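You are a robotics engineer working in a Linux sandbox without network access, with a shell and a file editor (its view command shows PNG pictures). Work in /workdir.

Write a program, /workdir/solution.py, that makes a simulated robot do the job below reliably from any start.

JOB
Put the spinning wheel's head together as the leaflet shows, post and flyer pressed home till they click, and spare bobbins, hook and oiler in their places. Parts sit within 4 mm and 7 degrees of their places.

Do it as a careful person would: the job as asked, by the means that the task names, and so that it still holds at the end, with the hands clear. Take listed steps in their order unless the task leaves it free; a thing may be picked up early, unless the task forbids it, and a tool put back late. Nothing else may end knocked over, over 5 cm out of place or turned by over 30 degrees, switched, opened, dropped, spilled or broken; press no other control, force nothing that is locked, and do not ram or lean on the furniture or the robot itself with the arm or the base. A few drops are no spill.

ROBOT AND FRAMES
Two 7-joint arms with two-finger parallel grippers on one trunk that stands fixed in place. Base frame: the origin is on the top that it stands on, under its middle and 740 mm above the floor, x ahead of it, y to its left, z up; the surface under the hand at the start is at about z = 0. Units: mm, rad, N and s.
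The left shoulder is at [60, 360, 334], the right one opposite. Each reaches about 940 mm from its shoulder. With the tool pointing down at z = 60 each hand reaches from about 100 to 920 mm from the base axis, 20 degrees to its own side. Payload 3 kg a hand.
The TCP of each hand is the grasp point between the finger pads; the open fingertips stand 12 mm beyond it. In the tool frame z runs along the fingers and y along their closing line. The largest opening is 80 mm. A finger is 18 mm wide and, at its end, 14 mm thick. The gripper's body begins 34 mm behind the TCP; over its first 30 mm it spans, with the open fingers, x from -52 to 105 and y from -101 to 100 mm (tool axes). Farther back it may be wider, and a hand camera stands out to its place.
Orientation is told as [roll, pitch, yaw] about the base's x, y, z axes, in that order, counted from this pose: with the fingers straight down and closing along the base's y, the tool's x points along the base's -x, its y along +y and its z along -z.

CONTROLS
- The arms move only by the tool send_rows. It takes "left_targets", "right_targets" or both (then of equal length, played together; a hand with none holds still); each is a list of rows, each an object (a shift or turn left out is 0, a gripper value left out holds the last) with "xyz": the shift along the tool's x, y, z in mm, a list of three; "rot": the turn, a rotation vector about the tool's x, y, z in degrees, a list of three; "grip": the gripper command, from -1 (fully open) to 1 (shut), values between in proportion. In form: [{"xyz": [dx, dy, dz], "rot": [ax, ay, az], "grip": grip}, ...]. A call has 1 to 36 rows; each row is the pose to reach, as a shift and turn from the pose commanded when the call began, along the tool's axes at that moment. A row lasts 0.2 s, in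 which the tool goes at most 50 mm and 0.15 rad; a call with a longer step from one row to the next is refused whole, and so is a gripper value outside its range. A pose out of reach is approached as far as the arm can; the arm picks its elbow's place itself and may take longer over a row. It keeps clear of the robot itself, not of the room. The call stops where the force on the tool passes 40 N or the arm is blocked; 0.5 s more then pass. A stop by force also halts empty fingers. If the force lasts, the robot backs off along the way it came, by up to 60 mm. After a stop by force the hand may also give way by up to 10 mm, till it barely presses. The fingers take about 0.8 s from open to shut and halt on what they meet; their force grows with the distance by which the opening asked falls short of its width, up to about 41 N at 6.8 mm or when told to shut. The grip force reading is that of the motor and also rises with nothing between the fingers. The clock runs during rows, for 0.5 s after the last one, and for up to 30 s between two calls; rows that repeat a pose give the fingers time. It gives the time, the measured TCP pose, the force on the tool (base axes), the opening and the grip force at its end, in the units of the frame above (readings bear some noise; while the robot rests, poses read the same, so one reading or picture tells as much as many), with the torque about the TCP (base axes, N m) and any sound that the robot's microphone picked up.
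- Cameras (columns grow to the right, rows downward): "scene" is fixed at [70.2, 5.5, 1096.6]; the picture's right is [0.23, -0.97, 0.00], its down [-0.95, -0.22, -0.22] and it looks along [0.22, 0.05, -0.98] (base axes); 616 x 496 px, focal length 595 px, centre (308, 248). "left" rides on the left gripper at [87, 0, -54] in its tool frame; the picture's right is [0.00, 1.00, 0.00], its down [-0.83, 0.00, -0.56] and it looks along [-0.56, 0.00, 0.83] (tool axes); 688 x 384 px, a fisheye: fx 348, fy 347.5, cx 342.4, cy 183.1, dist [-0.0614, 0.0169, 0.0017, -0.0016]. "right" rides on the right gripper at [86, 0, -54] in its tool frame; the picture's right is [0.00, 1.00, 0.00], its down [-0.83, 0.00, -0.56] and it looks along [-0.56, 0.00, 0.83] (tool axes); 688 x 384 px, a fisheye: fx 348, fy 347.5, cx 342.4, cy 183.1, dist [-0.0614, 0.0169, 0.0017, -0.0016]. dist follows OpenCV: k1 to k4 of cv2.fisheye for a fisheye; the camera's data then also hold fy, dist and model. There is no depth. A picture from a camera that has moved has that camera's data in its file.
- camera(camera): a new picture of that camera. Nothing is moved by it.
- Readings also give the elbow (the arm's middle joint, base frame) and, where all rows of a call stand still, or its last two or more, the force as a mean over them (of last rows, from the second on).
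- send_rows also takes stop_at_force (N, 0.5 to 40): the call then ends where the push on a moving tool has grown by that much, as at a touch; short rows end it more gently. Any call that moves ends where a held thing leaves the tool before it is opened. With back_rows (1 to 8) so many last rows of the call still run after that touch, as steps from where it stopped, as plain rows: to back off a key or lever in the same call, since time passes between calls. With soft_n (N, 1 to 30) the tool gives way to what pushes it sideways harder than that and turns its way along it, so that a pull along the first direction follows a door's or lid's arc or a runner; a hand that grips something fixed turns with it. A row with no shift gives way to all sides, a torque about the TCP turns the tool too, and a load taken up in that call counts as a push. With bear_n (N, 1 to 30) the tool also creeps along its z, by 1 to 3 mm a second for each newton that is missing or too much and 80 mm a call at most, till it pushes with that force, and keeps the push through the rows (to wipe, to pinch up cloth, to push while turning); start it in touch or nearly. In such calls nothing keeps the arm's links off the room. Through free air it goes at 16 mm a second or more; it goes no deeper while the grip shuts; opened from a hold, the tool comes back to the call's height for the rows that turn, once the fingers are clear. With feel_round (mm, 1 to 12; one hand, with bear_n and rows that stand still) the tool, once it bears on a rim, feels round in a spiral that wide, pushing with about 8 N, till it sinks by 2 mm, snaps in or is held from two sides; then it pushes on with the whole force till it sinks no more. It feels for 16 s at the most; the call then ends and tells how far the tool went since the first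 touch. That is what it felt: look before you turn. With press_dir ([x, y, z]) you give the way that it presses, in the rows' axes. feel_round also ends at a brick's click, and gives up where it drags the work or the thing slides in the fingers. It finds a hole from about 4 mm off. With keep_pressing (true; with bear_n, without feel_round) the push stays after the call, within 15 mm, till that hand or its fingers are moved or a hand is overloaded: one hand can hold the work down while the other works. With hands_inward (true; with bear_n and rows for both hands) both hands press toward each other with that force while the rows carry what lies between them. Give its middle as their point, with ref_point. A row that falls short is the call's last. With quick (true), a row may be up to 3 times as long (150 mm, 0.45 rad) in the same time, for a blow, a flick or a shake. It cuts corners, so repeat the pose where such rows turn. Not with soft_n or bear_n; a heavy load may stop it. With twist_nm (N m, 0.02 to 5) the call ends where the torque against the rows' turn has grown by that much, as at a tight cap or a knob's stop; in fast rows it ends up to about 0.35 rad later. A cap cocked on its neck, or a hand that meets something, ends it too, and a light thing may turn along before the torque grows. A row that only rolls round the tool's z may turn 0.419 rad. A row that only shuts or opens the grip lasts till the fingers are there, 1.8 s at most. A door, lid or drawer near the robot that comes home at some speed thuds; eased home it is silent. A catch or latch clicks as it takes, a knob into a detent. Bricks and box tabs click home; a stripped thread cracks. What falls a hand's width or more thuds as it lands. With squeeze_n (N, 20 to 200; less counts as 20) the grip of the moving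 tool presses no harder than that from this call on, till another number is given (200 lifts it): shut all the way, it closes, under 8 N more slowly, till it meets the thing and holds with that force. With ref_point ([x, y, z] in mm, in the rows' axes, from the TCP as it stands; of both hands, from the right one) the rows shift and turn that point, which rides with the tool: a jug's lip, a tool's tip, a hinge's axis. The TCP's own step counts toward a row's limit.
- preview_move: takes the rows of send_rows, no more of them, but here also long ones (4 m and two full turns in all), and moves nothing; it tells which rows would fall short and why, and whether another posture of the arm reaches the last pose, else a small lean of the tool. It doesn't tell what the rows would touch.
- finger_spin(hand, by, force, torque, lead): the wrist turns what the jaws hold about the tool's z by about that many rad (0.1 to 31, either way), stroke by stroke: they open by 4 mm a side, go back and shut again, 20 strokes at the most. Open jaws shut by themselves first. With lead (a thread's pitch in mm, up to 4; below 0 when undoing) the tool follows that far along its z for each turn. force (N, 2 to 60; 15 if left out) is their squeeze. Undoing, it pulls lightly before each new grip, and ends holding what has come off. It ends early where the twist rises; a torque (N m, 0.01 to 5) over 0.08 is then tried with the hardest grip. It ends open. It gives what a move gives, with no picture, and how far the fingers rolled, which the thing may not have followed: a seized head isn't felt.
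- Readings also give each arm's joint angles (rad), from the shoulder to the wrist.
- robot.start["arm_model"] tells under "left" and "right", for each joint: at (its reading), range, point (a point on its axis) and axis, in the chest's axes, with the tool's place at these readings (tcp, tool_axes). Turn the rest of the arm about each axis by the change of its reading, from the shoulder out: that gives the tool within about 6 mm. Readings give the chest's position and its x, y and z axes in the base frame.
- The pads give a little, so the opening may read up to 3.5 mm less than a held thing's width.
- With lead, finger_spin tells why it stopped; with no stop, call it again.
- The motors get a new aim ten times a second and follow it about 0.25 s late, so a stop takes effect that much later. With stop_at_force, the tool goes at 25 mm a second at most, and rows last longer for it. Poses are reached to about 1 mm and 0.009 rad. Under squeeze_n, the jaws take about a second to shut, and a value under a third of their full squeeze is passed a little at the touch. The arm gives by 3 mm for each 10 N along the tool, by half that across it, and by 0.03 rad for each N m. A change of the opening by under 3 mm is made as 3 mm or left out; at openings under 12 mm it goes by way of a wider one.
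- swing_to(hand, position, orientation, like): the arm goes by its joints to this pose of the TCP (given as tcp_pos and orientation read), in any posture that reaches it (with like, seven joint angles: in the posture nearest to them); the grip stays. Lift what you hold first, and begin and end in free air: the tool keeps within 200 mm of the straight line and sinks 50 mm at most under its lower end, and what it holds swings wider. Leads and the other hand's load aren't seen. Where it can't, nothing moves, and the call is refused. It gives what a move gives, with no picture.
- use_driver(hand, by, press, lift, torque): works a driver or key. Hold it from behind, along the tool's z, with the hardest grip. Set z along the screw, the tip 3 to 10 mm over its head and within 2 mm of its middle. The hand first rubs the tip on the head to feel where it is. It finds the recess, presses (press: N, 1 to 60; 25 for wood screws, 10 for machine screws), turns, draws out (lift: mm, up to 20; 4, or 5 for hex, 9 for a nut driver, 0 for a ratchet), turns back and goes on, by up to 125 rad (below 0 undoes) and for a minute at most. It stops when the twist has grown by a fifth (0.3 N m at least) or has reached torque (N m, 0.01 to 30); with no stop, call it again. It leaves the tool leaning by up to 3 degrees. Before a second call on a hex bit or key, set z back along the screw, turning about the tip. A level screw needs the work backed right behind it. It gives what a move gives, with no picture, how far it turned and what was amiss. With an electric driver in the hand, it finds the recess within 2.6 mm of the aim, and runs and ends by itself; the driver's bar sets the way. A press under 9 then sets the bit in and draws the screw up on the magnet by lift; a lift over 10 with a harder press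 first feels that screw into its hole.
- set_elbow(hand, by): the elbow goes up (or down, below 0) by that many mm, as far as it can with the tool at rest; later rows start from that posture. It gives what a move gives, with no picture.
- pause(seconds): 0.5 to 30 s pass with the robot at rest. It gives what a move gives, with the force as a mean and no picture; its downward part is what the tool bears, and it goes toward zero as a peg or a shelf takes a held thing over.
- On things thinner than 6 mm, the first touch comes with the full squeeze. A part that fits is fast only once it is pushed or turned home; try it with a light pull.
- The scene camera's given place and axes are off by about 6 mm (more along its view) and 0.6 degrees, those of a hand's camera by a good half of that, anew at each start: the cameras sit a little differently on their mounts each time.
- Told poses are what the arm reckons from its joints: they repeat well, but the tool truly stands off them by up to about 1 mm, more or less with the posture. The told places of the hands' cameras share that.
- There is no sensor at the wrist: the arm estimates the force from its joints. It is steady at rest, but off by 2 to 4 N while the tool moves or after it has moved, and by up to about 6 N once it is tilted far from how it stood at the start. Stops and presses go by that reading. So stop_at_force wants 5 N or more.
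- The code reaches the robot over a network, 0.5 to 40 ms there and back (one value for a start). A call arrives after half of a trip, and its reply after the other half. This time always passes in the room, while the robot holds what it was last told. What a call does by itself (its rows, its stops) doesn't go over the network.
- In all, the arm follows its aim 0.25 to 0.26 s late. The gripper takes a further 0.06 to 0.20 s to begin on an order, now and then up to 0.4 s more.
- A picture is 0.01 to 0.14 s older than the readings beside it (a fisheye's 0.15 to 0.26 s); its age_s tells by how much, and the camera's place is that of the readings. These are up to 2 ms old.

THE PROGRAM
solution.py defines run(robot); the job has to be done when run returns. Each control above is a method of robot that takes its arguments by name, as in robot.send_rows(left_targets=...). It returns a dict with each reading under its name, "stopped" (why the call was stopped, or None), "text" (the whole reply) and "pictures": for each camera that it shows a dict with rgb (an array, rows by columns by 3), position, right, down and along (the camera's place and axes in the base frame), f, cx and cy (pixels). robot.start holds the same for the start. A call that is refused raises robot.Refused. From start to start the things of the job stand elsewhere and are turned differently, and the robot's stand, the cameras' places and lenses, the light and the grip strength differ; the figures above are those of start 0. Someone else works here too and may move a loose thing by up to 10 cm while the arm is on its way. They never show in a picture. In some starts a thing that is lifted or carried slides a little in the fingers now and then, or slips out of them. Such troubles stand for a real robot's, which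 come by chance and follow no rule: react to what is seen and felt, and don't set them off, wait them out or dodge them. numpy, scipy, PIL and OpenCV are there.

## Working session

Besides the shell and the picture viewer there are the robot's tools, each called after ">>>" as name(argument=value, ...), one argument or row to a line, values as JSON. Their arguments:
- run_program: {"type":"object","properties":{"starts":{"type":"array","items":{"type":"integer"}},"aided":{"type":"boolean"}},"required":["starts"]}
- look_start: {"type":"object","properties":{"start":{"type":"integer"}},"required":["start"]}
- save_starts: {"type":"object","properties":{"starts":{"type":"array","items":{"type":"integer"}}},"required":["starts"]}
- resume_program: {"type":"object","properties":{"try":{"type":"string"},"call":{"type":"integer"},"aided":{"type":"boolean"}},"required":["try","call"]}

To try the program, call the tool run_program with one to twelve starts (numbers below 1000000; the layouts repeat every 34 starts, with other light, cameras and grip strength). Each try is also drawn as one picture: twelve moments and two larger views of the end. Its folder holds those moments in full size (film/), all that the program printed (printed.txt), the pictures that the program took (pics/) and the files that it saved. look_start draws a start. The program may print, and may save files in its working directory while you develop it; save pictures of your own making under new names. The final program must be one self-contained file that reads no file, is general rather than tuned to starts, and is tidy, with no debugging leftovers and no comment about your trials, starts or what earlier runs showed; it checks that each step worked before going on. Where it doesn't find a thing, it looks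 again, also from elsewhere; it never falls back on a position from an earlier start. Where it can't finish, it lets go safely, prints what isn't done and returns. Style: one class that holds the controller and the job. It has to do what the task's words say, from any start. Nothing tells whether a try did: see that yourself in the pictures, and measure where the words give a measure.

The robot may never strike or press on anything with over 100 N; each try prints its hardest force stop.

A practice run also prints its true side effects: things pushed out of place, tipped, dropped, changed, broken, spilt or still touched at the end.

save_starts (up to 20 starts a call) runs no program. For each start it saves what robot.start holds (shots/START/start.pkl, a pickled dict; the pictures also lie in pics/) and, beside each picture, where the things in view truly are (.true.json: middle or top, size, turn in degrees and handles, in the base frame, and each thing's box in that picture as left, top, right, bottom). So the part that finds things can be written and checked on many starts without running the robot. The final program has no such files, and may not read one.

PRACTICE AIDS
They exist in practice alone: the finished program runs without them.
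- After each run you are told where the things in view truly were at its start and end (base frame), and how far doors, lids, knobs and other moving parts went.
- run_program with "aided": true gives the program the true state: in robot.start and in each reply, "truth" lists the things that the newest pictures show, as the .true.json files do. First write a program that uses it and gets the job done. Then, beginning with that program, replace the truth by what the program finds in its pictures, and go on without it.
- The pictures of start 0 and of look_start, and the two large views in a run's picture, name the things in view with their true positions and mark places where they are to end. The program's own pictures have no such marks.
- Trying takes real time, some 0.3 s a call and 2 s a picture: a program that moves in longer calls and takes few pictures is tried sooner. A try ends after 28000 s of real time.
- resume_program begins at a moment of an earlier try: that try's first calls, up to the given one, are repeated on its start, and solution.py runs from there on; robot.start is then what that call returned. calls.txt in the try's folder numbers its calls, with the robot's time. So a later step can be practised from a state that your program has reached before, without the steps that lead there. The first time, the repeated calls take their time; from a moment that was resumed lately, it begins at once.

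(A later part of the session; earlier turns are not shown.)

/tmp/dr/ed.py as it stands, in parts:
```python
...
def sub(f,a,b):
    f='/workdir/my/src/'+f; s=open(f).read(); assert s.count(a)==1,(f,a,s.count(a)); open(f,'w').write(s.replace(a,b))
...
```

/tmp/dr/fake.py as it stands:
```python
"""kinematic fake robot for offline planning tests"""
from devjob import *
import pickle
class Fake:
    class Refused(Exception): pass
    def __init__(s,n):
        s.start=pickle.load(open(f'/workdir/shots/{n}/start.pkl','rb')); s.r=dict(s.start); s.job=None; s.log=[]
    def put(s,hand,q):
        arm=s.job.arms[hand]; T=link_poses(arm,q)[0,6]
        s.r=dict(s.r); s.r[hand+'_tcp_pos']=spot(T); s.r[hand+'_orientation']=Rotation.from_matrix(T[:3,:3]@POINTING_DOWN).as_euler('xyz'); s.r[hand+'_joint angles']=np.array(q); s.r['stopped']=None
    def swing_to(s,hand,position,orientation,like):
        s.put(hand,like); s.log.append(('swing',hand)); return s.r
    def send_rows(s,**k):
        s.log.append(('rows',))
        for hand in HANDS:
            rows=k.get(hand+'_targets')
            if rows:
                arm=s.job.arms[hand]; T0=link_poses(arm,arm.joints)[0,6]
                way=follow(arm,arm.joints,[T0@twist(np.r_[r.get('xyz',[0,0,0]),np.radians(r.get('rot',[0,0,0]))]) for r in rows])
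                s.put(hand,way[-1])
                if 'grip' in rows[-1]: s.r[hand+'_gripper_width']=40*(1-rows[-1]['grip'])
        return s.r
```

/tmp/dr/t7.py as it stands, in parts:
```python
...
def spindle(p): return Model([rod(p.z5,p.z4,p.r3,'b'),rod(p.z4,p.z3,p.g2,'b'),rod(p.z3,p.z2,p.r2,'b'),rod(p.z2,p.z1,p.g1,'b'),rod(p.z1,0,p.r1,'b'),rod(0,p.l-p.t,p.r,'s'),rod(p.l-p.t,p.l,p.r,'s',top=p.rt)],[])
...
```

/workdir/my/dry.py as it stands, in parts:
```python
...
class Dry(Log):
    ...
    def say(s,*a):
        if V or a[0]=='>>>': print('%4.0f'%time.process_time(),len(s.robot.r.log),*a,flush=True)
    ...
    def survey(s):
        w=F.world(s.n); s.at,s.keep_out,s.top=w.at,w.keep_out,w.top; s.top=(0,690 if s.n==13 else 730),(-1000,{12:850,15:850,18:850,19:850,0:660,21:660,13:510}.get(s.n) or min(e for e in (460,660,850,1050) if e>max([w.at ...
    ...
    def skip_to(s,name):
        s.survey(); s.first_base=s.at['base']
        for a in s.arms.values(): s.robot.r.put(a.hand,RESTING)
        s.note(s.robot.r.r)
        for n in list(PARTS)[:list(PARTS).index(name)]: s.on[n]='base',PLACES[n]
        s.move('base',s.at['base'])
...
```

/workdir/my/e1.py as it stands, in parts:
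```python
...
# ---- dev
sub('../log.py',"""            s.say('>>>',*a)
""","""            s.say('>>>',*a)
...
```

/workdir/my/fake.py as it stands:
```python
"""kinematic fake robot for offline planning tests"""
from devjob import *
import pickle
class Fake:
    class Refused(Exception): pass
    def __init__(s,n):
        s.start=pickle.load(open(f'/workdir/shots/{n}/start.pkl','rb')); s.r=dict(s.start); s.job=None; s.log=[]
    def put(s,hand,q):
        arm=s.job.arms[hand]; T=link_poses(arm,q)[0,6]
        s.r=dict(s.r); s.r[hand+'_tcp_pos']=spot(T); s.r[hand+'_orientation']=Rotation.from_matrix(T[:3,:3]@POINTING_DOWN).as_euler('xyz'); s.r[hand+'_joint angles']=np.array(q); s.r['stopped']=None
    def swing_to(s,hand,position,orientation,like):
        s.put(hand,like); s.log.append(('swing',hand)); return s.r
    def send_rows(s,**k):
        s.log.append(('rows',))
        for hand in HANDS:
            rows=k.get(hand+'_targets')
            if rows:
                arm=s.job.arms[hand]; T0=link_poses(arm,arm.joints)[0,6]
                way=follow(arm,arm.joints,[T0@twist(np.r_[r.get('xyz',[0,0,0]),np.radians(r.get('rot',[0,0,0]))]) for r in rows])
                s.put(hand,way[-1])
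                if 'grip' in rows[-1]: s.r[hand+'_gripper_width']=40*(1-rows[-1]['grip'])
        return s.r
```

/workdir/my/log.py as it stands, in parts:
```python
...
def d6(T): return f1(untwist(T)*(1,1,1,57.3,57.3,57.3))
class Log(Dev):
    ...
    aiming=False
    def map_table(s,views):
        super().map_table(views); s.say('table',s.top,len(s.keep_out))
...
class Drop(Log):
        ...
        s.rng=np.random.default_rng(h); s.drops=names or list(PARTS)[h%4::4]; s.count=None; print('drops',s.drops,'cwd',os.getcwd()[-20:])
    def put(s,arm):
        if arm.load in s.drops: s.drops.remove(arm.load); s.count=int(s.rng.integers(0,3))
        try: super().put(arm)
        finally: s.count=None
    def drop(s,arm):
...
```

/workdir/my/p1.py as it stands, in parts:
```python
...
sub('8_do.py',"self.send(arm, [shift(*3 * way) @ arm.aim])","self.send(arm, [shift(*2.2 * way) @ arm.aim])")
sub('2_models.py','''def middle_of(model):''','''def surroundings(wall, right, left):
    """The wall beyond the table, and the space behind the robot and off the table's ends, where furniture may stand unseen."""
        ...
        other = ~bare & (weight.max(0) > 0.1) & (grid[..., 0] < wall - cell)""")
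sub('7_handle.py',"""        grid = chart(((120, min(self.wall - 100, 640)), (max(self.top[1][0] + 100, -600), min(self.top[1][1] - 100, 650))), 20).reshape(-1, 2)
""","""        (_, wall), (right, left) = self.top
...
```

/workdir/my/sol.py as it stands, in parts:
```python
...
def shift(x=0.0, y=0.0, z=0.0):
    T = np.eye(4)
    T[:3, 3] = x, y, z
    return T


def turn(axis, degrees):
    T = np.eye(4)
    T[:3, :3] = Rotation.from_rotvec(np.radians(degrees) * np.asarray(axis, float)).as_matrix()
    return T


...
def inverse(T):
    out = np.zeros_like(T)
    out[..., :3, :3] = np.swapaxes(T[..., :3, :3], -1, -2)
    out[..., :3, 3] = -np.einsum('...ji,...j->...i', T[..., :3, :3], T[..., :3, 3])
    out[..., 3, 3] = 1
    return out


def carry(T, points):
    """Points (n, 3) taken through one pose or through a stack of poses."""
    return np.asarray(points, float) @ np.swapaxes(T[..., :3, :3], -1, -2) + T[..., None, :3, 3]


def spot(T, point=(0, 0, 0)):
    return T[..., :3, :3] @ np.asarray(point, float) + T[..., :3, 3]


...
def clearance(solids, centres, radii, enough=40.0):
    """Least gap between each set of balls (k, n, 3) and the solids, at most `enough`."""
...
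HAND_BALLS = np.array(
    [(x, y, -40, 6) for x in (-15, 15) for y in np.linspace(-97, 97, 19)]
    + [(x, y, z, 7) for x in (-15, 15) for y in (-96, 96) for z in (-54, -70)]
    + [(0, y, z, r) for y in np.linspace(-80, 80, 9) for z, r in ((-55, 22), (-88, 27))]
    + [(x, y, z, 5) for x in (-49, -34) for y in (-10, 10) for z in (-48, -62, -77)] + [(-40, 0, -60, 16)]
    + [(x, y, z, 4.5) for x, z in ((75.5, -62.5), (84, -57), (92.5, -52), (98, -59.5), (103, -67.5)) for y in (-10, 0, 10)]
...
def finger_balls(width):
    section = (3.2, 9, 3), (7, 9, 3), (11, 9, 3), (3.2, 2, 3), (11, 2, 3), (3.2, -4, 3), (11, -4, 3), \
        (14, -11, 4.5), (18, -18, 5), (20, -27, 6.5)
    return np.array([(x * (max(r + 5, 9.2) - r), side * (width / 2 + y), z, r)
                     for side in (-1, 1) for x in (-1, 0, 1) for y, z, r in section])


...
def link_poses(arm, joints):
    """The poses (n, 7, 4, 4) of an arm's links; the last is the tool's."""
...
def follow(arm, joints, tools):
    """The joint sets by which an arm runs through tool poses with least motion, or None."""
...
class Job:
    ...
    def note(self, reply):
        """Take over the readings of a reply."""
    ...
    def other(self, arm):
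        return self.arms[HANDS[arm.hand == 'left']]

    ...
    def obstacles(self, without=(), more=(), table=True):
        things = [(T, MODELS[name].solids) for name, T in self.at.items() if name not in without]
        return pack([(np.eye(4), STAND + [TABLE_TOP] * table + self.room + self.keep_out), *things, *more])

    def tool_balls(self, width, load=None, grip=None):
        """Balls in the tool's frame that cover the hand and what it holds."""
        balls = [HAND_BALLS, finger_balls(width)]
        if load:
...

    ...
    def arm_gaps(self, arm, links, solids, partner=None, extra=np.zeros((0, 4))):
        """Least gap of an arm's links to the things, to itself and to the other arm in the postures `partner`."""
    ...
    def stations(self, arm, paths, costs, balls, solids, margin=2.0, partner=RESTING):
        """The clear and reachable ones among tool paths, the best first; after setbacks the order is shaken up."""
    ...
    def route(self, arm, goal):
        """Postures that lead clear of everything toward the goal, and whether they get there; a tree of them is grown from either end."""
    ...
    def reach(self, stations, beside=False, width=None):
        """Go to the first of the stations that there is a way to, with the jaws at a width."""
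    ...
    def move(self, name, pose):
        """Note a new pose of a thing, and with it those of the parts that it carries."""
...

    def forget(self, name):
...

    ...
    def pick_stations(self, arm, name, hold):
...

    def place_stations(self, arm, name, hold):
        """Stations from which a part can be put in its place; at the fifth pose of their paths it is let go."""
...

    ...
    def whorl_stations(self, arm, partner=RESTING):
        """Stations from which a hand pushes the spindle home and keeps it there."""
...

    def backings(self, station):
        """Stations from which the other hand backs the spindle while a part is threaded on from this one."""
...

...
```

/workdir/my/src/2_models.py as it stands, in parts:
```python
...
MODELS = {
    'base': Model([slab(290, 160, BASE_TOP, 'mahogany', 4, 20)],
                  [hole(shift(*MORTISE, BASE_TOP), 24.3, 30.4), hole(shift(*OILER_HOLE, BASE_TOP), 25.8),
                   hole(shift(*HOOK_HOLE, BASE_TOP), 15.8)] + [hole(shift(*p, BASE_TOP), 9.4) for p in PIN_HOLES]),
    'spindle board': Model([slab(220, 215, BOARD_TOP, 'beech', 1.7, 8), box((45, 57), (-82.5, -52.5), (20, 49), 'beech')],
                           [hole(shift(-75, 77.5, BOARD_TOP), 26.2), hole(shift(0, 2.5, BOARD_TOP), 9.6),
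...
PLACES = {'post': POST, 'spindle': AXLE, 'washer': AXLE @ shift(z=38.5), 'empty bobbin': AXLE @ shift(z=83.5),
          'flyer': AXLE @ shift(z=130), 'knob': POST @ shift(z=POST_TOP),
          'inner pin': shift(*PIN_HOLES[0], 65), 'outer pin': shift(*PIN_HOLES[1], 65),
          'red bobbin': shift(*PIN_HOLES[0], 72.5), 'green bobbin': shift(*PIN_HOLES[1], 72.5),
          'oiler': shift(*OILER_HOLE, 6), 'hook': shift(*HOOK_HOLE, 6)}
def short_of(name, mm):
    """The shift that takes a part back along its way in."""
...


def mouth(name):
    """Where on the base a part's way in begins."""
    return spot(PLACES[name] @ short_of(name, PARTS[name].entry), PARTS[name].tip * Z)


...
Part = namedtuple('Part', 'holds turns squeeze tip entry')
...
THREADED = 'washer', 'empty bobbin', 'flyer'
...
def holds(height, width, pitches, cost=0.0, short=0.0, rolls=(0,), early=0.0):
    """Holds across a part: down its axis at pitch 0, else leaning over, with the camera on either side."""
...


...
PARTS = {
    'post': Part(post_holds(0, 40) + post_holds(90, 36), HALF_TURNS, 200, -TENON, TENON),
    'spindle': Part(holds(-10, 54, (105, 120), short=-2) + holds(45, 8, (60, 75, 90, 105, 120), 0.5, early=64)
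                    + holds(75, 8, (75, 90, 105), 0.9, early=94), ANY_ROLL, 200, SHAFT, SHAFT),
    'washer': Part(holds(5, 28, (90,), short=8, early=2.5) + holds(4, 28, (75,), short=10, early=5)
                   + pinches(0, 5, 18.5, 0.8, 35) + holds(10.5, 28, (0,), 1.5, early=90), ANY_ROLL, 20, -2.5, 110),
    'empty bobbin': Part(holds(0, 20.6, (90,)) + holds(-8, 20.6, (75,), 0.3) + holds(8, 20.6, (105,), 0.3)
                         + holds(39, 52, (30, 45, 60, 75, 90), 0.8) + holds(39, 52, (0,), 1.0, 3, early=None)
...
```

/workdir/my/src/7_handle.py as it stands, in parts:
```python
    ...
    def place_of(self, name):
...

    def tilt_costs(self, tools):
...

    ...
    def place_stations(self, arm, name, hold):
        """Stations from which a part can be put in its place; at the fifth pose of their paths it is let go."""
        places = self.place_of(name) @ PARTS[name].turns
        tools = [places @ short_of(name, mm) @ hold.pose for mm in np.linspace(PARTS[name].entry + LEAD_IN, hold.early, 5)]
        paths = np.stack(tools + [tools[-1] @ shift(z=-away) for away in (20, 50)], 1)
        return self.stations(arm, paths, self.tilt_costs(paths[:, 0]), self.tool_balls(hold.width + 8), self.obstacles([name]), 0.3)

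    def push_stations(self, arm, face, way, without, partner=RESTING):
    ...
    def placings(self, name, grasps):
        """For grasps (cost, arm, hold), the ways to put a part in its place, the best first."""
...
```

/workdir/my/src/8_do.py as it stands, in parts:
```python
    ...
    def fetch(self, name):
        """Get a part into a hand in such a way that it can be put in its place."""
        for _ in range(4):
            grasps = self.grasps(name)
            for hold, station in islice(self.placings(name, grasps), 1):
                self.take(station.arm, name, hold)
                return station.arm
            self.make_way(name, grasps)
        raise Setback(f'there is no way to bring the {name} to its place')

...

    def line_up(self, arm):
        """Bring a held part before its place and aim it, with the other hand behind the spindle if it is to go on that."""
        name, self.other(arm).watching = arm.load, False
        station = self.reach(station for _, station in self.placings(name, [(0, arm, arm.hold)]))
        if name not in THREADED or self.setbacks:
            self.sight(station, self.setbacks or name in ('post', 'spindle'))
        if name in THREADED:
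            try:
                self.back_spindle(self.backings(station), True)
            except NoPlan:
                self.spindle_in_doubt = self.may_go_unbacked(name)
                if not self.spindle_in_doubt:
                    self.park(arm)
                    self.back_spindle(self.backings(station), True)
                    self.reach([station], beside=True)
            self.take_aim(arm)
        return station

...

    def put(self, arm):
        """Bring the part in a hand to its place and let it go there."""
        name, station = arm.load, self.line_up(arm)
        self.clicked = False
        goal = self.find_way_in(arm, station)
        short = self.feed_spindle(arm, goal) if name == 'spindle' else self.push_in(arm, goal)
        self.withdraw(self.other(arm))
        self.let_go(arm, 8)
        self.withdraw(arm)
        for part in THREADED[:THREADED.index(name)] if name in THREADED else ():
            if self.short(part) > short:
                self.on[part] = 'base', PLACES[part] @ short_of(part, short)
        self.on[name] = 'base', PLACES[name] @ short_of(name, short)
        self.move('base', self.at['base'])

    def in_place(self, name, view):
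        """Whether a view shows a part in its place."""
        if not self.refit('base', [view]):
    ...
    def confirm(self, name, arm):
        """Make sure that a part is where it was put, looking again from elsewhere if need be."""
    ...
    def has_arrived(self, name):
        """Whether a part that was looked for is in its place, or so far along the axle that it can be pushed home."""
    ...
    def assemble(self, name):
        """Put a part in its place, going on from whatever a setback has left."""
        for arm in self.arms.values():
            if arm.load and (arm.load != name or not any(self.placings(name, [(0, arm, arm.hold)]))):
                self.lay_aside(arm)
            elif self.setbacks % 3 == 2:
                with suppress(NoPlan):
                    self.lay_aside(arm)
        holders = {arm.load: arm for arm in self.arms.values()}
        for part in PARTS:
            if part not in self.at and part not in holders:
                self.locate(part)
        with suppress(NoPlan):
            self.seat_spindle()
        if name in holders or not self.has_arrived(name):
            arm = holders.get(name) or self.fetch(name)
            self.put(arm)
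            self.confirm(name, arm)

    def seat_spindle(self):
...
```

```bash
cd /workdir/my; grep -v -E "refit|  fit |in_place| PUT|took|let go" d33.txt | cut -c1-180 | tail -70; ls -la ../solution.py; cmp final.py ../solution.py && echo same
```

```text
 279 152 DETOUR washer
 279 152 DETOUR washer
 280 152 SET_DOWN left (600.0 500.0 15.0)
 280 161 LAY_ASIDE right
 289 161 MAKE_WAY washer
 304 161 DETOUR washer
 304 161 DETOUR washer
 308 161 TAKE washer left hold 1 False (-8.0 0.0 5.0) (1.0 0.0 0.0) 28 2.5
 308 167 SET_DOWN left (318.9 -26.8 45.0)
 318 175 MAKE_WAY washer
 331 175 DETOUR washer
 332 175 DETOUR washer
 338 175 TAKE washer left hold 3 False (-9.7 0.0 6.6) (1.0 0.0 -0.3) 28 5
 338 181 SET_DOWN left (560.0 -220.0 15.0)
 341 188 TAKE washer right hold 2 False (9.7 0.0 6.6) (-1.0 0.0 -0.3) 28 5
 342 201 >>> Setback with the washer: there is no clear way there.
 344 203 OBSERVE
 345 208 aim True
 345 208 BACK_SPINDLE
 346 218 spindle out 0.0 
 346 220 aim False
 346 224 enter 1 True F (0.0 0.0 0.0)
 346 229 SEE_TO empty bobbin
 350 229 TAKE empty bobbin right hold 0 False (0.0 0.0 0.0) (-1.0 0.0 -0.0) 20.6 0.0
 355 249 BACK_SPINDLE
 355 253 spindle out 0.0 
 355 255 aim False
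 355 259 enter 1 True F (0.0 0.0 0.0)
 355 264 SEE_TO flyer
 356 264 TAKE flyer right hold 2 False (2.9 -0.8 31.5) (-1.0 0.3 -0.0) 16 0.0
 356 275 BACK_SPINDLE
 357 279 spindle out 0.0 
 357 281 aim False
 357 285 enter 1 True F (0.0 0.0 0.0)
 357 292 SEE_TO knob
 357 292 MAKE_WAY knob
 363 292 DETOUR oiler (445.0 124.0 11.0)
 377 292 TAKE oiler right hold 0 False (0.0 0.0 50.0) (0.0 0.0 -1.0) 24 4
 378 302 SET_DOWN right (600.0 -220.0 0.0)
 378 310 TAKE knob left hold 9 False (3.9 0.0 14.0) (-1.0 0.0 -0.3) 22 0.0
 379 323 aim False
 379 325 enter 1 True F (0.0 0.0 0.0)
 379 329 SEE_TO inner pin
 383 329 TAKE inner pin left hold 3 False (0.0 0.0 48.0) (-0.5 0.0 -0.9) 8 0.0
 383 340 aim False
 383 342 enter 1 True F (0.0 0.0 0.0)
 383 346 SEE_TO outer pin
 388 346 TAKE outer pin left hold 1 False (0.0 0.0 48.0) (-0.3 0.0 -1.0) 8 0.0
 389 359 aim False
 389 361 enter 1 True F (0.0 0.0 0.0)
 389 365 SEE_TO red bobbin
 391 365 TAKE red bobbin left hold 1 False (0.8 0.0 41.9) (-0.3 0.0 -1.0) 52 0.0
 391 375 aim False
 391 377 enter 1 True F (0.0 0.0 0.0)
 391 381 SEE_TO green bobbin
 393 381 TAKE green bobbin left hold 0 False (-0.0 0.0 42.0) (0.0 0.0 -1.0) 52 0.0
 393 392 aim False
 393 394 enter 1 True F (0.0 0.0 0.0)
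 393 398 SEE_TO oiler
 396 398 TAKE oiler right hold 0 False (0.0 0.0 50.0) (0.0 0.0 -1.0) 24 4
 397 412 aim False
 397 414 enter 1 True F (0.0 0.0 0.0)
 397 418 SEE_TO hook
 399 418 TAKE hook right hold 2 False (0.0 0.0 46.0) (-0.8 0.0 -0.6) 14 4
 399 430 aim False
 399 432 enter 1 True F (0.0 0.0 0.0)
 399 436 LAY_ASIDE left
 399 436 LAY_ASIDE right
 399 439 >>> The head is put together.
    33 {'snap': 73, 'swing': 154, 'rows': 212} cpu 398
-rw-r--r-- 1 agent agent 123161 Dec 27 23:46 ../solution.py
same
```

```bash
cd /workdir; ls runs | tail -8; cat runs/034_start235/printed.txt; grep -n -i -E "stop|force" runs/034_start235/calls.txt | head -20; head -5 runs/034_start235/calls.txt
```

```text
033_start158
033_start191
034_start208
034_start210
034_start212
034_start224
034_start228
034_start235
Setback with the flyer: there is no clear way there.
Setback with the flyer: there is no clear way there.
Setback with the flyer: the flyer has shifted in the fingers.
Setback with the hook: there is no clear way there.
Setback with the hook: there is no clear way there.
Setback with the hook: there is no clear way there.
The head is put together.
1 3.2 s swing_to
2 3.2 s camera
3 10.5 s swing_to
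4 10.5 s camera
5 12.3 s swing_to
```

```bash
cd /workdir/my; grep -v -E "refit|  fit |in_place| PUT|took|let go" d33.txt | cut -c1-180 | head -50; python3 - <<'Q'
from dry import *
import dry; dry.V=False
j=Dry(33); j.survey()
for n in ('base','spindle board','bobbin board','post','knob','oiler'): print(n,d6(j.at[n]))
j=Dry(31); j.survey()
for n in ('base','spindle board','bobbin board','post','knob','oiler'): print(n,d6(j.at[n]))
Q
```

```text
== 33
   1 0 SEE_TO post
   3 0 TAKE post left hold 19 False (5.8 0.0 63.6) (-1.0 0.0 -0.3) 40 0.0
   3 12 OBSERVE
   9 18 aim True
   9 20 enter 1 True F (0.0 0.0 0.0)
   9 24 SEE_TO spindle
  12 24 TAKE spindle right hold 15 False (0.0 0.0 75.0) (1.0 0.0 -0.3) 8 94
  12 39 OBSERVE
  14 45 aim True
  14 49 enter 1 True F (0.0 0.0 0.0)
  14 49 FEED_SPINDLE right (140.2 65.0 126.0)
  14 60 BACK_SPINDLE
  14 60 DRAG spindle spindle (140.2 65.0 126.0)
  15 72 spindle out 0.0 
  15 72 SEE_TO washer
  21 72 MAKE_WAY washer
  31 72 DETOUR washer
  33 72 DETOUR washer
  40 72 DETOUR washer
  48 72 BETTER_BASE washer
  51 72 DRAG base post (267.0 53.0 0.0)
  56 80 TAKE washer right hold 2 False (9.7 0.0 6.6) (-1.0 0.0 -0.3) 28 5
  57 90 >>> Setback with the washer: there is no clear way there.
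  58 90 LAY_ASIDE right
 120 90 DETOUR washer
 120 90 DETOUR washer
 120 90 DETOUR washer
 120 90 SET_DOWN right (600.0 -440.0 15.0)
 125 99 MAKE_WAY washer
 140 99 DETOUR washer
 141 99 DETOUR washer
 144 99 TAKE washer right hold 2 False (9.7 0.0 6.6) (-1.0 0.0 -0.3) 28 5
 144 105 SET_DOWN right (520.0 -400.0 15.0)
 149 112 MAKE_WAY washer
 165 112 DETOUR washer
 166 112 DETOUR washer
 168 112 TAKE washer right hold 0 False (8.0 0.0 5.0) (-1.0 0.0 -0.0) 28 2.5
 168 118 SET_DOWN right (540.0 -300.0 15.0)
 176 125 MAKE_WAY washer
 196 125 DETOUR green bobbin (540.0 -300.0 14.0)
 208 125 TAKE green bobbin right hold 2 False (-0.8 0.0 41.9) (0.3 0.0 -1.0) 52 0.0
 208 132 SET_DOWN right (480.0 60.0 42.5)
 217 139 TAKE washer left hold 2 False (9.7 0.0 6.6) (-1.0 0.0 -0.3) 28 5
 219 152 >>> Setback with the washer: there is no clear way there.
 221 152 LAY_ASIDE left
 279 152 DETOUR washer
 279 152 DETOUR washer
 279 152 DETOUR washer
 280 152 SET_DOWN left (600.0 500.0 15.0)
base (227.0 53.0 0.0 0.0 0.0 -35.0)
spindle board (346.0 336.0 0.0 0.0 0.0 -88.0)
bobbin board (354.0 -234.0 0.0 0.0 0.0 -85.0)
post (467.8 488.2 18.0 -109.2 31.3 109.2)
knob (445.0 124.0 11.0 127.3 0.0 -127.3)
oiler (427.0 81.0 0.0 0.0 0.0 102.0)
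base (265.0 165.0 0.0 0.0 0.0 -3.0)
spindle board (325.0 390.0 0.0 -0.0 -0.0 -91.0)
bobbin board (223.5 -124.9 0.0 -0.0 -0.0 -122.0)
post (559.5 508.8 18.0 -90.0 53.0 90.0)
knob (229.0 550.0 18.0 0.0 0.0 -84.0)
oiler (533.0 376.0 0.0 0.0 0.0 -9.0)
```

```bash
cd /workdir; ls runs/034_start235; ls runs/034_start235/film | head -20; cat my/f1.py | head -40
```

```text
calls.txt
film
film.png
pics
printed.txt
solution.py
00_0s.png
01_29s.png
02_80s.png
03_146s.png
04_192s.png
05_245s.png
06_307s.png
07_383s.png
08_473s.png
09_694s.png
10_860s.png
11_1038s.png
from devjob import *
from fake import Fake
def world(n):
    f=Fake(n); j=Job(f); f.job=j; leaf=[]; j.at=layout(n,leaf); j.keep_out=leaf
    if not leaf: j.keep_out=easel(shift(525,j.at['base'][1,3]+60),420)
    if n==8: j.at['knob']=shift(124,499,18)
    b=j.at['bobbin board']; j.keep_out.append(slab(200,500,105,'other',at=shift(330,b[1,3]-190-250)))
    for a in j.arms.values(): f.put(a.hand,RESTING)
    j.note(f.r); return j
if __name__=='__main__':
  for n in map(int,sys.argv[1].split(',')):
    j=world(n); b=j.at['base']; t=time.time(); print('%2d (%d,%d,%d)'%(n,b[0,3],b[1,3],np.degrees(np.arctan2(b[1,0],b[0,0]))),end=' ')
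    for name,part in PARTS.items():
        if name in j.at:
            out=''
            for arm in j.arms.values():
                pk=[next(j.pick_stations(arm,name,h),None) is not None for h in part.holds]
                pl=[h.early is not None and next(j.place_stations(arm,name,h,inverse(h.pose)),None) is not None for h in part.holds]
                both_=sum(a and b for a,b in zip(pk,pl))
                out+=arm.hand[0].upper() if both_ else ('x' if any(pk) and any(pl) else 'p' if any(pk) else 'q' if any(pl) else '-')
            print(name[:2]+name.split()[-1][0]*(' ' in name)+':'+out+('!' if out==out.lower() else ''),end=' ')
        j.at[name]=j.place_of(name)
    print('%.0fs'%(time.time()-t),flush=True)
```

```bash
cd /workdir/my; export OMP_NUM_THREADS=1 OPENBLAS_NUM_THREADS=1; cat > z1.py <<'Q'
from dry import *
import dry; dry.V=False
n=int(sys.argv[1]); j=Dry(n); j.skip_to('washer')
for dx,dy,yaw in eval(sys.argv[2]):
    j.move('base',shift(dx,dy)@j.first_base@turn(Z,yaw)); t=time.process_time(); out=[]
    for name in ('washer',):
      for k,hold in enumerate(PARTS[name].holds):
        for arm in j.arms.values():
            S=list(islice(j.place_stations(arm,name,hold),6)); B=[next(j.backings(s),None) is not None for s in S]
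            if S: out.append('%d%s %d/%d'%(k,arm.hand[0],sum(B),len(S)))
    W=[len(list(islice(j.whorl_stations(a),10))) for a in j.arms.values()]
    print(dx,dy,yaw,'whorl',W,out,'%.0fs'%(time.process_time()-t),flush=True)
Q
timeout 500 python3 z1.py 33 "[(0,0,0),(40,0,0),(40,0,-22),(40,0,22),(28,28,0),(28,28,-22),(0,40,-22),(45,0,-11),(65,0,0),(90,0,0)]"
```

```text
0 0 0 whorl [6, 4] ['0l 0/3', '0r 0/5', '1l 0/5', '1r 0/6', '2l 0/5', '2r 0/5', '3l 0/6', '3r 0/6', '4l 0/6', '4r 0/5', '5l 0/6', '5r 0/5', '6l 1/6', '6r 6/6'] 10s
40 0 0 whorl [10, 10] ['0l 0/5', '0r 0/5', '1l 0/5', '1r 0/5', '2l 0/6', '2r 0/5', '3l 0/6', '3r 0/6', '4l 0/6', '4r 0/5', '5l 0/5', '5r 0/5', '6l 6/6', '6r 6/6'] 12s
40 0 -22 whorl [8, 10] ['0l 0/6', '0r 0/6', '1l 0/6', '1r 0/6', '2l 0/6', '2r 1/5', '3l 0/6', '3r 0/5', '4l 0/6', '4r 0/5', '5l 0/6', '5r 0/5'] 16s
40 0 22 whorl [8, 7] ['0l 0/5', '0r 0/5', '1l 0/6', '1r 0/6', '2l 0/6', '2r 0/4', '3l 0/6', '3r 0/6', '4l 0/6', '4r 0/5', '5l 0/5', '5r 0/5'] 7s
28 28 0 whorl [5, 10] ['0l 0/6', '0r 0/4', '1l 0/6', '1r 0/5', '2l 0/5', '2r 2/5', '3l 0/6', '3r 0/6', '4l 0/6', '4r 0/5', '5l 0/6', '5r 0/6', '6l 6/6', '6r 6/6'] 15s
28 28 -22 whorl [1, 10] ['0l 0/6', '0r 0/6', '1l 0/6', '1r 0/6', '2l 0/6', '2r 0/4', '3l 0/6', '3r 0/6', '4l 0/6', '4r 0/5', '5l 0/6', '5r 0/5'] 13s
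0 40 -22 whorl [0, 7] ['0l 0/4', '0r 0/6', '1l 0/4', '1r 0/6', '2l 1/6', '2r 0/4', '3l 1/6', '3r 0/5', '4l 0/6', '4r 0/6', '5l 0/6', '5r 0/5', '6l 0/6', '6r 0/6'] 8s
45 0 -11 whorl [10, 10] ['0l 0/6', '0r 0/4', '1l 0/6', '1r 0/6', '2l 0/6', '2r 0/5', '3l 0/6', '3r 0/6', '4l 0/6', '4r 0/5', '5l 0/6', '5r 0/5', '6l 0/6', '6r 6/6'] 15s
65 0 0 whorl [10, 10] ['0l 0/5', '0r 0/4', '1l 0/6', '1r 0/6', '2l 0/6', '2r 0/5', '3l 0/6', '3r 0/6', '4l 0/6', '4r 0/5', '5l 0/6', '5r 0/5', '6l 6/6', '6r 6/6'] 12s
90 0 0 whorl [9, 9] ['0l 0/5', '0r 0/4', '1l 0/6', '1r 0/5', '2l 0/5', '2r 5/5', '3l 0/6', '3r 0/5', '4l 0/6', '4r 0/6', '5l 0/6', '5r 0/5', '6r 6/6'] 14s
```

```bash
cd /workdir/my; export OMP_NUM_THREADS=1 OPENBLAS_NUM_THREADS=1; cp -r src src_034; cat ed.py; cat > z2.py <<'Q'
from dry import *
import dry; dry.V=False
H=[h for e in (50,75) for h in holds(5, 28, (90,), 1, 8, early=e) + holds(4, 28, (75,), 1, 10, early=e)]
for n in map(int,sys.argv[1].split(',')):
    j=Dry(n); j.skip_to('washer'); t=time.process_time(); out=[]; name='washer'
    for k,hold in enumerate(PARTS[name].holds[:4]+H):
        for arm in j.arms.values():
            if next(j.pick_stations(arm,name,hold),None):
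                S=list(islice(j.place_stations(arm,name,hold),6)); B=[next(j.backings(s),None) is not None for s in S]
                if S: out.append('%d%s %d/%d'%(k,arm.hand[0],sum(B),len(S)))
    print(n,d6(j.at['base']),out,'%.0fs'%(time.process_time()-t),flush=True)
Q
(timeout 500 python3 z2.py 33,31,21,19 > o1.txt 2>&1 &); timeout 500 python3 z2.py 27,15,4,24; sleep 5; cat o1.txt
```

```text
import re
def sub(f,a,b):
    f='/workdir/my/src/'+f; s=open(f).read(); assert s.count(a)==1,(f,a,s.count(a)); open(f,'w').write(s.replace(a,b))
def method(f,name,new):
    """replace a method (up to the next def/section at the same indent)"""
    f='/workdir/my/src/'+f; s=open(f).read(); m=re.search(r'^( *)def %s\('%name,s,re.M); assert m,name
    ind=m.group(1); n=re.compile(r'^(?:%s(?:def |# ---)|[^ \n])'%ind,re.M).search(s,s.index('\n',m.end())+1)
    end=n.start() if n else len(s); old=s[m.start():end]; tail=old[len(old.rstrip('\n')):]
    open(f,'w').write(s[:m.start()]+(new.strip('\n')+tail if new.strip() else '')+s[end:])
27 (229.0 -91.0 0.0 0.0 0.0 17.0) ['0l 0/5', '0r 0/5', '1l 0/6', '1r 0/5', '2l 0/6', '2r 0/5', '3l 0/6', '3r 0/5', '4l 0/5', '4r 0/5', '5l 0/5', '5r 0/5', '6l 0/6', '6r 0/5', '7l 0/6', '7r 0/5', '8l 0/5', '8r 0/5', '9l 0/5', '9r 0/5', '10l 1/6', '10r 0/5', '11l 0/6', '11r 0/5'] 18s
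15 (296.0 109.0 0.0 -0.0 -0.0 -178.0) ['0l 0/5', '0r 0/5', '1l 0/5', '1r 0/5', '2l 0/4', '2r 0/2', '4l 1/5', '4r 2/5', '5l 0/4', '5r 0/5', '6l 5/5', '6r 3/3', '8l 4/5', '8r 5/5', '9l 0/5', '9r 0/5', '10l 5/5', '10r 3/3'] 12s
4 (307.0 447.0 0.0 0.0 0.0 -84.0) [] 0s
24 (247.0 -37.0 0.0 -0.0 -0.0 -175.0) ['0l 0/6', '0r 0/6', '1l 0/5', '1r 0/5', '2l 1/1', '3l 0/3', '3r 0/4', '4l 5/5', '4r 6/6', '5l 0/5', '5r 0/5', '6l 1/1', '7l 3/3', '7r 3/3', '8l 5/5', '8r 6/6', '9l 5/5', '9r 5/5', '10l 1/1', '10r 1/1', '11l 3/3', '11r 4/4'] 26s
33 (227.0 53.0 0.0 0.0 0.0 -35.0) ['0l 0/3', '0r 0/5', '1l 0/5', '1r 0/6', '2l 0/5', '2r 0/5', '3l 0/6', '3r 0/6', '4l 0/5', '4r 2/5', '5l 0/6', '5r 0/6', '6l 0/5', '6r 3/5', '7l 0/5', '7r 1/6', '8l 0/5', '8r 2/5', '9l 0/6', '9r 0/6', '10l 0/5', '10r 5/5', '11l 0/6', '11r 1/6'] 18s
31 (265.0 165.0 0.0 0.0 0.0 -3.0) ['0l 0/5', '0r 0/5', '1l 0/5', '1r 0/6', '2l 0/5', '2r 0/6', '3l 0/6', '3r 0/6', '4l 0/5', '4r 0/6', '5l 0/5', '5r 0/6', '6l 0/5', '6r 2/6', '7l 0/5', '7r 0/6', '8l 0/5', '8r 0/6', '9l 0/5', '9r 0/6', '10l 2/5', '10r 4/6', '11l 1/5', '11r 1/6'] 24s
21 (229.0 105.0 0.0 0.0 0.0 1.0) ['0l 0/5', '0r 0/5', '1l 0/6', '1r 0/6', '2l 0/6', '2r 0/5', '3l 0/6', '3r 0/6', '4l 0/5', '4r 2/5', '5l 0/6', '5r 0/6', '6l 0/5', '6r 5/5', '7l 0/5', '7r 3/6', '8l 0/6', '8r 4/5', '9l 0/6', '9r 1/5', '10l 0/5', '10r 5/5', '11l 0/5', '11r 3/6'] 13s
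19 (305.0 236.0 0.0 0.0 0.0 -88.0) [] 0s
```

```bash
cd /workdir/my; export OMP_NUM_THREADS=1 OPENBLAS_NUM_THREADS=1; python3 - <<'Q'
from ed import *
sub('2_models.py',"""    'washer': Part(holds(5, 28, (90,), short=8, early=2.5) + holds(4, 28, (75,), short=10, early=5)
""","""    'washer': Part(holds(5, 28, (90,), short=8, early=2.5) + holds(4, 28, (75,), short=10, early=5)
                   + holds(5, 28, (90,), 1.0, 8, early=72) + holds(4, 28, (75,), 1.0, 10, early=72)
""")
sub('2_models.py','''def mouth(name):''','''def ahead_of(name):
    """The parts that a part pushes along the spindle."""
    return THREADED[:THREADED.index(name)] if name in THREADED else ()


def mouth(name):''')
sub('7_handle.py',"""        return self.stations(arm, paths, self.tilt_costs(paths[:, 0]), self.tool_balls(hold.width + 8), self.obstacles([name]), 0.3)
""","""        solids = self.obstacles([name, *ahead_of(name)], [(self.place_of(part), MODELS[part].solids) for part in ahead_of(name)])
        return self.stations(arm, paths, self.tilt_costs(paths[:, 0]), self.tool_balls(hold.width + 8), solids, 0.3)
""")
sub('8_do.py',"for part in THREADED[:THREADED.index(name)] if name in THREADED else ():","for part in ahead_of(name):")
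sub('8_do.py','''        """Get a part into a hand in such a way that it can be put in its place."""''','''        """Get a part into a hand, and give a station from which it can be put in its place."""''')
sub('8_do.py',"                return station.arm\n","                return station\n")
sub('8_do.py',"    def line_up(self, arm):","    def line_up(self, arm, planned):")
sub('8_do.py',"""        station = self.reach(station for _, station in self.placings(name, [(0, arm, arm.hold)]))
""","""        station = self.reach(chain((station for _, station in self.placings(name, [(0, arm, arm.hold)])), planned))
""")
sub('8_do.py',"    def put(self, arm):","    def put(self, arm, planned=()):")
sub('8_do.py',"self.line_up(arm)","self.line_up(arm, planned)")
sub('8_do.py',"""        if name in holders or not self.has_arrived(name):
            arm = holders.get(name) or self.fetch(name)
            self.put(arm)
            self.confirm(name, arm)
""","""        if name in holders:
            self.put(holders[name])
        elif not self.has_arrived(name):
            station = self.fetch(name)
            self.put(station.arm, [station])
""")
sub('8_do.py',"""        self.on[name] = 'base', PLACES[name] @ short_of(name, short)
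        self.move('base', self.at['base'])

    def in_place""","""        self.on[name] = 'base', PLACES[name] @ short_of(name, short)
        self.move('base', self.at['base'])
        self.confirm(name, arm)

    def in_place""")
Q
grep -n "chain" src/*.py | cut -c1-140
```

```text
src/4_arm.py:172:def shortened(chain, advance):
src/4_arm.py:173:    """A chain of postures without its first one and without those that can be skipped."""
src/4_arm.py:175:    while len(chain) > 1:
src/4_arm.py:176:        chain = chain[next(k for k in range(len(chain) - 1, 0, -1) if k == 1 or advance(chain[0], chain[k]) is chain[k]):]
src/4_arm.py:177:        way.append(chain[0])
src/5_job.py:255:                chain = trees[side][0 if trial < 8 else self.random.integers(len(trees[side]))]
src/5_job.py:256:                tool, stray = link_poses(arm, chain[-1])[0, 6], min(trial // 2 / 6, 1) * self.random.normal(0, (50, 50, 50,
src/5_job.py:257:                way = follow(arm, chain[-1], subdivide([tool, shift(z=150 if trial < 8 else 60) @ tool @ twist(stray)], 80,
src/5_job.py:258:                target = chain[-1] if way is None else way[-1] + self.random.normal(0, 0.04 * (trial > 8), 7)
src/5_job.py:262:                chain = min(trees[side], key=lambda chain: apart(chain[-1], target) + 0.2 * len(chain))
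src/5_job.py:264:            node = advance(chain[-1], target)
src/5_job.py:265:            if apart(node, chain[-1]) > 0.06:
src/5_job.py:266:                chain = chain + [node if node is target else 0.8 * node + 0.2 * chain[-1]]
src/5_job.py:267:                trees[side].append(chain)
src/5_job.py:269:                    if advance(chain[-1], other[-1]) is other[-1]:
src/5_job.py:270:                        return shortened((chain + other[::-1])[::1 - 2 * side], advance), True
src/5_job.py:271:        return shortened(min(trees[0], key=lambda chain: apart(chain[-1], goal)), advance), False
src/8_do.py:341:        station = self.reach(chain((station for _, station in self.placings(name, [(0, arm, arm.hold)])), planned))
```

```bash
cd /workdir/my; export OMP_NUM_THREADS=1 OPENBLAS_NUM_THREADS=1; python3 - <<'Q'
from ed import *
sub('8_do.py',"""        station = self.reach(chain((station for _, station in self.placings(name, [(0, arm, arm.hold)])), planned))
""","""        station = self.reach([station for _, station in self.placings(name, [(0, arm, arm.hold)])] or planned)
""")
sub('../log.py',"""    def put(s,arm):
        if arm.load in s.drops: s.drops.remove(arm.load); s.count=int(s.rng.integers(0,3))
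        try: super().put(arm)
        finally: s.count=None""","""    def line_up(s,arm,*a):
        if arm.load in s.drops: s.drops.remove(arm.load); s.count=int(s.rng.integers(0,3))
        try: return super().line_up(arm,*a)
        finally: s.count=None""")
sub('../log.py',"""    def map_table(s,views):""","""    def route(s,arm,goal):
        t=time.process_time(); r=super().route(arm,goal); t=time.process_time()-t
        if not r[1] or t>3: s.say('route',arm.hand,r[1],len(r[0]),'%.0fs'%t,np.round(arm.joints,2).tolist(),np.round(goal,2).tolist(),'other',np.round(s.other(arm).joints,2).tolist())
        if not r[1]: s.keep_state('route',arm=arm.hand,goal=goal)
        return r
    def swing(s,arm,joints,halvings=2):
        if halvings<2: s.say('swing refused',arm.hand,halvings,np.round(arm.joints,2).tolist(),np.round(joints,2).tolist())
        return super().swing(arm,joints,halvings)
    def reach(s,stations,*a,**k):
        seen=[]
        try: return super().reach((seen.append(x) or x for x in stations),*a,**k)
        except NoPlan: s.say('reach failed',len(seen),sys._getframe(1).f_code.co_name); s.keep_state('reach'); raise
    states=0
    def keep_state(s,what,**k):
        if s.out is sys.stdout or s.states>40: return
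        import pickle; s.states+=1; s.say('state',s.states)
        pickle.dump(dict(what=what,at=s.at,on=s.on,keep_out=s.keep_out,top=s.top,room=s.room,setbacks=s.setbacks,first_base=s.first_base,arms=s.arms,**k),open('state%d.pkl'%s.states,'wb'))
    def map_table(s,views):""")
Q
./build.sh; (timeout 540 python3 dry.py 27 v > d27.txt 2>&1 &) ; timeout 540 python3 dry.py 33 v > d33.txt 2>&1; sleep 20; for f in d33 d27; do grep -v -E "refit|  fit |in_place| PUT|took|let go|aim|enter" $f.txt | cut -c1-220 | tail -70; done
```

```text
== 33
   1 0 SEE_TO post
   3 0 TAKE post left hold 19 False (5.8 0.0 63.6) (-1.0 0.0 -0.3) 40 0.0
   3 12 OBSERVE
   8 12 route right False 1 4s [0.09, 0.08, 0.09, 1.98, -0.01, 1.09, 0.19] [-0.13, -1.16, 1.42, 2.14, 0.64, 1.62, -0.59] other [0.51, 0.52, 0.49, 2.19, 0.25, 1.7, 0.36]
   8 24 SEE_TO spindle
  11 24 TAKE spindle right hold 15 False (0.0 0.0 75.0) (1.0 0.0 -0.3) 8 94
  12 39 OBSERVE
  13 49 FEED_SPINDLE right (140.2 65.0 126.0)
  13 60 BACK_SPINDLE
  13 60 reach failed 0 back_spindle
  13 60 DRAG spindle spindle (140.2 65.0 126.0)
  14 72 spindle out 0.0 
  14 72 SEE_TO washer
  18 72 TAKE washer right hold 6 False (9.7 0.0 6.6) (-1.0 0.0 -0.3) 28 72
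  19 86 BACK_SPINDLE
  21 95 spindle out 0.0 
  21 106 SEE_TO empty bobbin
  26 106 TAKE empty bobbin right hold 0 False (0.0 0.0 0.0) (-1.0 0.0 -0.0) 20.6 0.0
  30 123 BACK_SPINDLE
  33 123 route left True 5 3s [0.35, -0.5, -1.2, 2.05, -0.5, 1.4, -0.8] [-1.12, 1.46, 1.21, 2.87, 2.62, -0.33, -3.04] other [0.05, -0.02, 0.82, 2.74, 0.04, 0.42, -1.7]
  33 132 spindle out 0.0 
  33 143 SEE_TO flyer
  34 143 TAKE flyer right hold 2 False (2.9 -0.8 31.5) (-1.0 0.3 -0.0) 16 0.0
  38 143 route left False 1 3s [-1.12, 1.46, 1.22, 2.87, 2.62, -0.33, -3.03] [0.35, -0.5, -1.2, 2.05, -0.5, 1.4, -0.8] other [0.26, -0.24, 0.99, 2.69, 0.35, 0.62, -1.59]
  41 165 BACK_SPINDLE
  43 174 spindle out 0.0 
  43 187 SEE_TO knob
  43 187 MAKE_WAY knob
  52 187 DETOUR oiler (445.0 124.0 11.0)
  68 187 TAKE oiler right hold 0 False (0.0 0.0 50.0) (0.0 0.0 -1.0) 24 4
  70 201 SET_DOWN right (520.0 -280.0 0.0)
  71 208 TAKE knob right hold 10 False (-3.9 0.0 14.0) (1.0 0.0 -0.3) 22 0.0
  72 225 SEE_TO inner pin
  77 225 TAKE inner pin right hold 2 False (0.0 0.0 48.0) (0.3 0.0 -1.0) 8 0.0
  77 242 SEE_TO outer pin
  83 242 TAKE outer pin right hold 0 False (0.0 0.0 48.0) (0.0 0.0 -1.0) 8 0.0
  83 258 SEE_TO red bobbin
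  85 258 TAKE red bobbin right hold 3 False (1.5 0.0 41.6) (-0.5 0.0 -0.9) 52 0.0
  86 276 SEE_TO green bobbin
  88 276 TAKE green bobbin right hold 1 False (0.8 0.0 41.9) (-0.3 0.0 -1.0) 52 0.0
  89 293 SEE_TO oiler
  93 293 TAKE oiler right hold 0 False (0.0 0.0 50.0) (0.0 0.0 -1.0) 24 4
  94 311 SEE_TO hook
  96 311 TAKE hook right hold 2 False (0.0 0.0 46.0) (-0.8 0.0 -0.6) 14 4
  97 330 LAY_ASIDE left
  97 330 LAY_ASIDE right
  97 333 >>> The head is put together.
    33 {'snap': 56, 'swing': 130, 'rows': 147} cpu 96
== 27
   1 0 SEE_TO post
   2 0 MAKE_WAY post
   4 0 DETOUR post
  13 0 TAKE post right hold 20 False (-5.8 0.0 63.6) (1.0 0.0 -0.3) 40 0.0
  13 11 SET_DOWN right (280.4 -122.3 53.0)
  21 20 TAKE post left hold 89 False (0.0 0.0 110.0) (0.0 0.0 -1.0) 36 0.0
  21 32 OBSERVE
  22 42 SEE_TO spindle
  24 42 TAKE spindle left hold 18 False (0.0 0.0 75.0) (-1.0 0.0 0.3) 8 94
  28 53 route left False 1 3s [-0.43, 0.15, 0.35, 2.8, -2.41, -0.31, -2.42] [0.7, 0.44, 0.88, 2.33, -1.59, 0.68, 0.09] other [0.35, -0.5, -1.2, 2.05, -0.5, 1.4, -0.8]
  28 53 reach failed 1 line_up
  28 53 >>> Setback with the spindle: there is no clear way there.
  30 53 route left False 2 2s [-0.43, 0.15, 0.35, 2.8, -2.41, -0.31, -2.42] [0.7, 0.44, 0.88, 2.33, -1.59, 0.68, 0.09] other [0.35, -0.5, -1.2, 2.05, -0.5, 1.4, -0.8]
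  30 53 reach failed 1 line_up
  30 53 >>> Setback with the spindle: there is no clear way there.
  30 53 LAY_ASIDE left
  41 53 DETOUR spindle
  41 53 DETOUR spindle
  41 53 DETOUR spindle
  41 53 SET_DOWN left (330.2 -101.6 57.8)
  41 61 LAY_ASIDE right
  45 61 TAKE spindle left hold 18 False (0.0 0.0 75.0) (-1.0 0.0 0.3) 8 94
  47 67 route left False 2 2s [0.77, 0.53, 0.26, 2.07, -0.28, 0.47, -2.93] [0.7, 0.44, 0.88, 2.33, -1.59, 0.68, 0.09] other [0.35, -0.5, -1.2, 2.05, -0.5, 1.4, -0.8]
  47 67 reach failed 1 line_up
  47 67 >>> Setback with the spindle: there is no clear way there.
  49 71 OBSERVE
  51 80 FEED_SPINDLE left (166.1 -152.1 126.0)
  51 91 BACK_SPINDLE
  51 91 reach failed 0 back_spindle
  51 91 DRAG spindle spindle (166.1 -152.1 126.0)
  52 102 spindle out 0.0 
  52 102 SEE_TO washer
  57 102 TAKE washer left hold 6 False (9.7 0.0 6.6) (-1.0 0.0 -0.3) 28 72
  58 111 BACK_SPINDLE
  59 120 spindle out 0.0 
  59 131 SEE_TO empty bobbin
  67 131 MAKE_WAY empty bobbin
 100 131 DETOUR empty bobbin
 105 131 TAKE empty bobbin left hold 14 False (0.0 0.0 39.0) (-1.0 0.0 -0.0) 52 0.0
 107 146 SET_DOWN left (540.0 300.0 42.5)
 112 155 TAKE empty bobbin left hold 8 False (0.0 0.0 39.0) (-0.7 0.0 -0.7) 52 0.0
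 113 166 BACK_SPINDLE
 117 166 route right True 4 3s [0.35, -0.5, -1.2, 2.05, -0.5, 1.4, -0.8] [-0.47, 1.35, 1.87, 2.89, -1.03, 1.92, -1.02] other [0.33, 0.62, 0.42, 1.86, 0.45, 1.2, -2.38]
 117 173 spindle out 0.0 
 117 184 SEE_TO flyer
```

```bash
cd /workdir/my; export OMP_NUM_THREADS=1 OPENBLAS_NUM_THREADS=1; sleep 100; grep -v -E "refit|  fit |in_place| PUT|took|let go|aim|enter" d27.txt | cut -c1-220 | tail -n +49; cat > z3.py <<'Q'
from dry import *
import dry; dry.V=False
j=Dry(27); j.skip_to('spindle'); arm=j.arms['left']
hold=PARTS['spindle'].holds[18]; j.on.pop('spindle'); j.forget('spindle')
j.robot.r.put('left',np.array([0.77, 0.53, 0.26, 2.07, -0.28, 0.47, -2.93])); j.note(j.robot.r.r)
arm.load,arm.hold,arm.grip='spindle',hold,inverse(hold.pose); arm.width=8
goal=np.array([0.7, 0.44, 0.88, 2.33, -1.59, 0.68, 0.09])
S=[s for _,s in j.placings('spindle',[(0,arm,hold)])]
print([np.round(s.joints[0],2) for s in S])
balls=j.tool_balls(8,'spindle',arm.grip); solids=j.obstacles()
extra = balls[len(HAND_BALLS) + len(finger_balls(0)):][::6] + (0, 0, 0, 8)
def meas(q):
    links=link_poses(arm,q); c=carry(links[:,6],balls[:,:3])
    return np.c_[clearance(solids,c,balls[:,3]),j.arm_gaps(arm,links,solids,j.other(arm).joints,extra),(c[...,2]-balls[:,3]).min(1),spot(links[:,6])].round(0)
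print(meas(np.linspace(arm.joints,goal,12)))
T=link_poses(arm,goal)[0,6]; print(T.round(2))
for d in (X,Y,Z,-X,-Y):
    w=follow(arm,goal,[shift(*d*k)@T for k in (10,20,40,60,90,120)])
    print(d,None if w is None else meas(w)[:,:2].T.tolist())
Q
python3 z3.py
```

```text
 125 205 BACK_SPINDLE
 128 212 spindle out 0.0 
 128 225 SEE_TO knob
 129 225 TAKE knob left hold 2 False (0.0 0.0 16.0) (0.3 0.0 -1.0) 22 0.0
 131 249 SEE_TO inner pin
 136 249 TAKE inner pin left hold 1 False (0.0 0.0 48.0) (-0.3 0.0 -1.0) 8 0.0
 136 265 SEE_TO outer pin
 142 265 TAKE outer pin left hold 1 False (0.0 0.0 48.0) (-0.3 0.0 -1.0) 8 0.0
 142 282 SEE_TO red bobbin
 144 282 TAKE red bobbin right hold 3 False (1.5 0.0 41.6) (-0.5 0.0 -0.9) 52 0.0
 144 301 SEE_TO green bobbin
 147 301 TAKE green bobbin right hold 1 False (0.8 0.0 41.9) (-0.3 0.0 -1.0) 52 0.0
 147 318 SEE_TO oiler
 149 318 TAKE oiler left hold 11 False (0.0 0.0 50.0) (-0.3 0.0 -1.0) 24 14
 149 339 SEE_TO hook
 151 339 TAKE hook right hold 21 False (0.0 0.0 85.0) (-0.5 0.0 -0.9) 1.6 0.0
 152 361 LAY_ASIDE left
 152 361 LAY_ASIDE right
 152 364 >>> The head is put together.
    27 {'rows': 166, 'swing': 138, 'snap': 60} cpu 151
[array([ 0.7 ,  0.44,  0.88,  2.33, -1.59,  0.68,  0.09])]
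[[  40.   40.   74.  367. -164.   89.]
 [  40.   40.   73.  335. -169.   88.]
 [  24.   40.   73.  304. -173.   88.]
 [ -14.   36.   72.  275. -176.   89.]
 [ -24.   22.   71.  247. -178.   91.]
 [ -19.   20.   69.  220. -179.   93.]
 [ -31.   22.   69.  194. -179.   96.]
 [ -21.   13.   69.  170. -180.  100.]
 [   5.   11.   72.  145. -180.  105.]
 [   1.   10.   77.  122. -180.  111.]
 [   3.    9.   85.   98. -180.  117.]
 [  25.   11.   98.   74. -180.  124.]]
[[   0.88    0.26    0.39   74.45]
 [   0.41   -0.83   -0.38 -180.45]
 [   0.22    0.5    -0.84  124.42]
 [   0.      0.      0.      1.  ]]
[1. 0. 0.] [[15.0, 6.0, -12.0, -7.0, -1.0, -23.0], [11.0, 13.0, 17.0, 24.0, 35.0, 35.0]]
[0. 1. 0.] [[22.0, 19.0, 5.0, -9.0, -14.0, -5.0], [3.0, -6.0, -24.0, -40.0, -51.0, -39.0]]
[0. 0. 1.] [[25.0, 25.0, 26.0, 35.0, 40.0, 40.0], [6.0, 1.0, -9.0, -21.0, -34.0, -38.0]]
[-1. -0. -0.] [[34.0, 34.0, 34.0, 34.0, 9.0, -21.0], [10.0, 7.0, -11.0, -29.0, -54.0, -58.0]]
[-0. -1. -0.] [[24.0, 14.0, -4.0, -16.0, -45.0, -66.0], [3.0, -4.0, -19.0, -39.0, -69.0, -99.0]]
```

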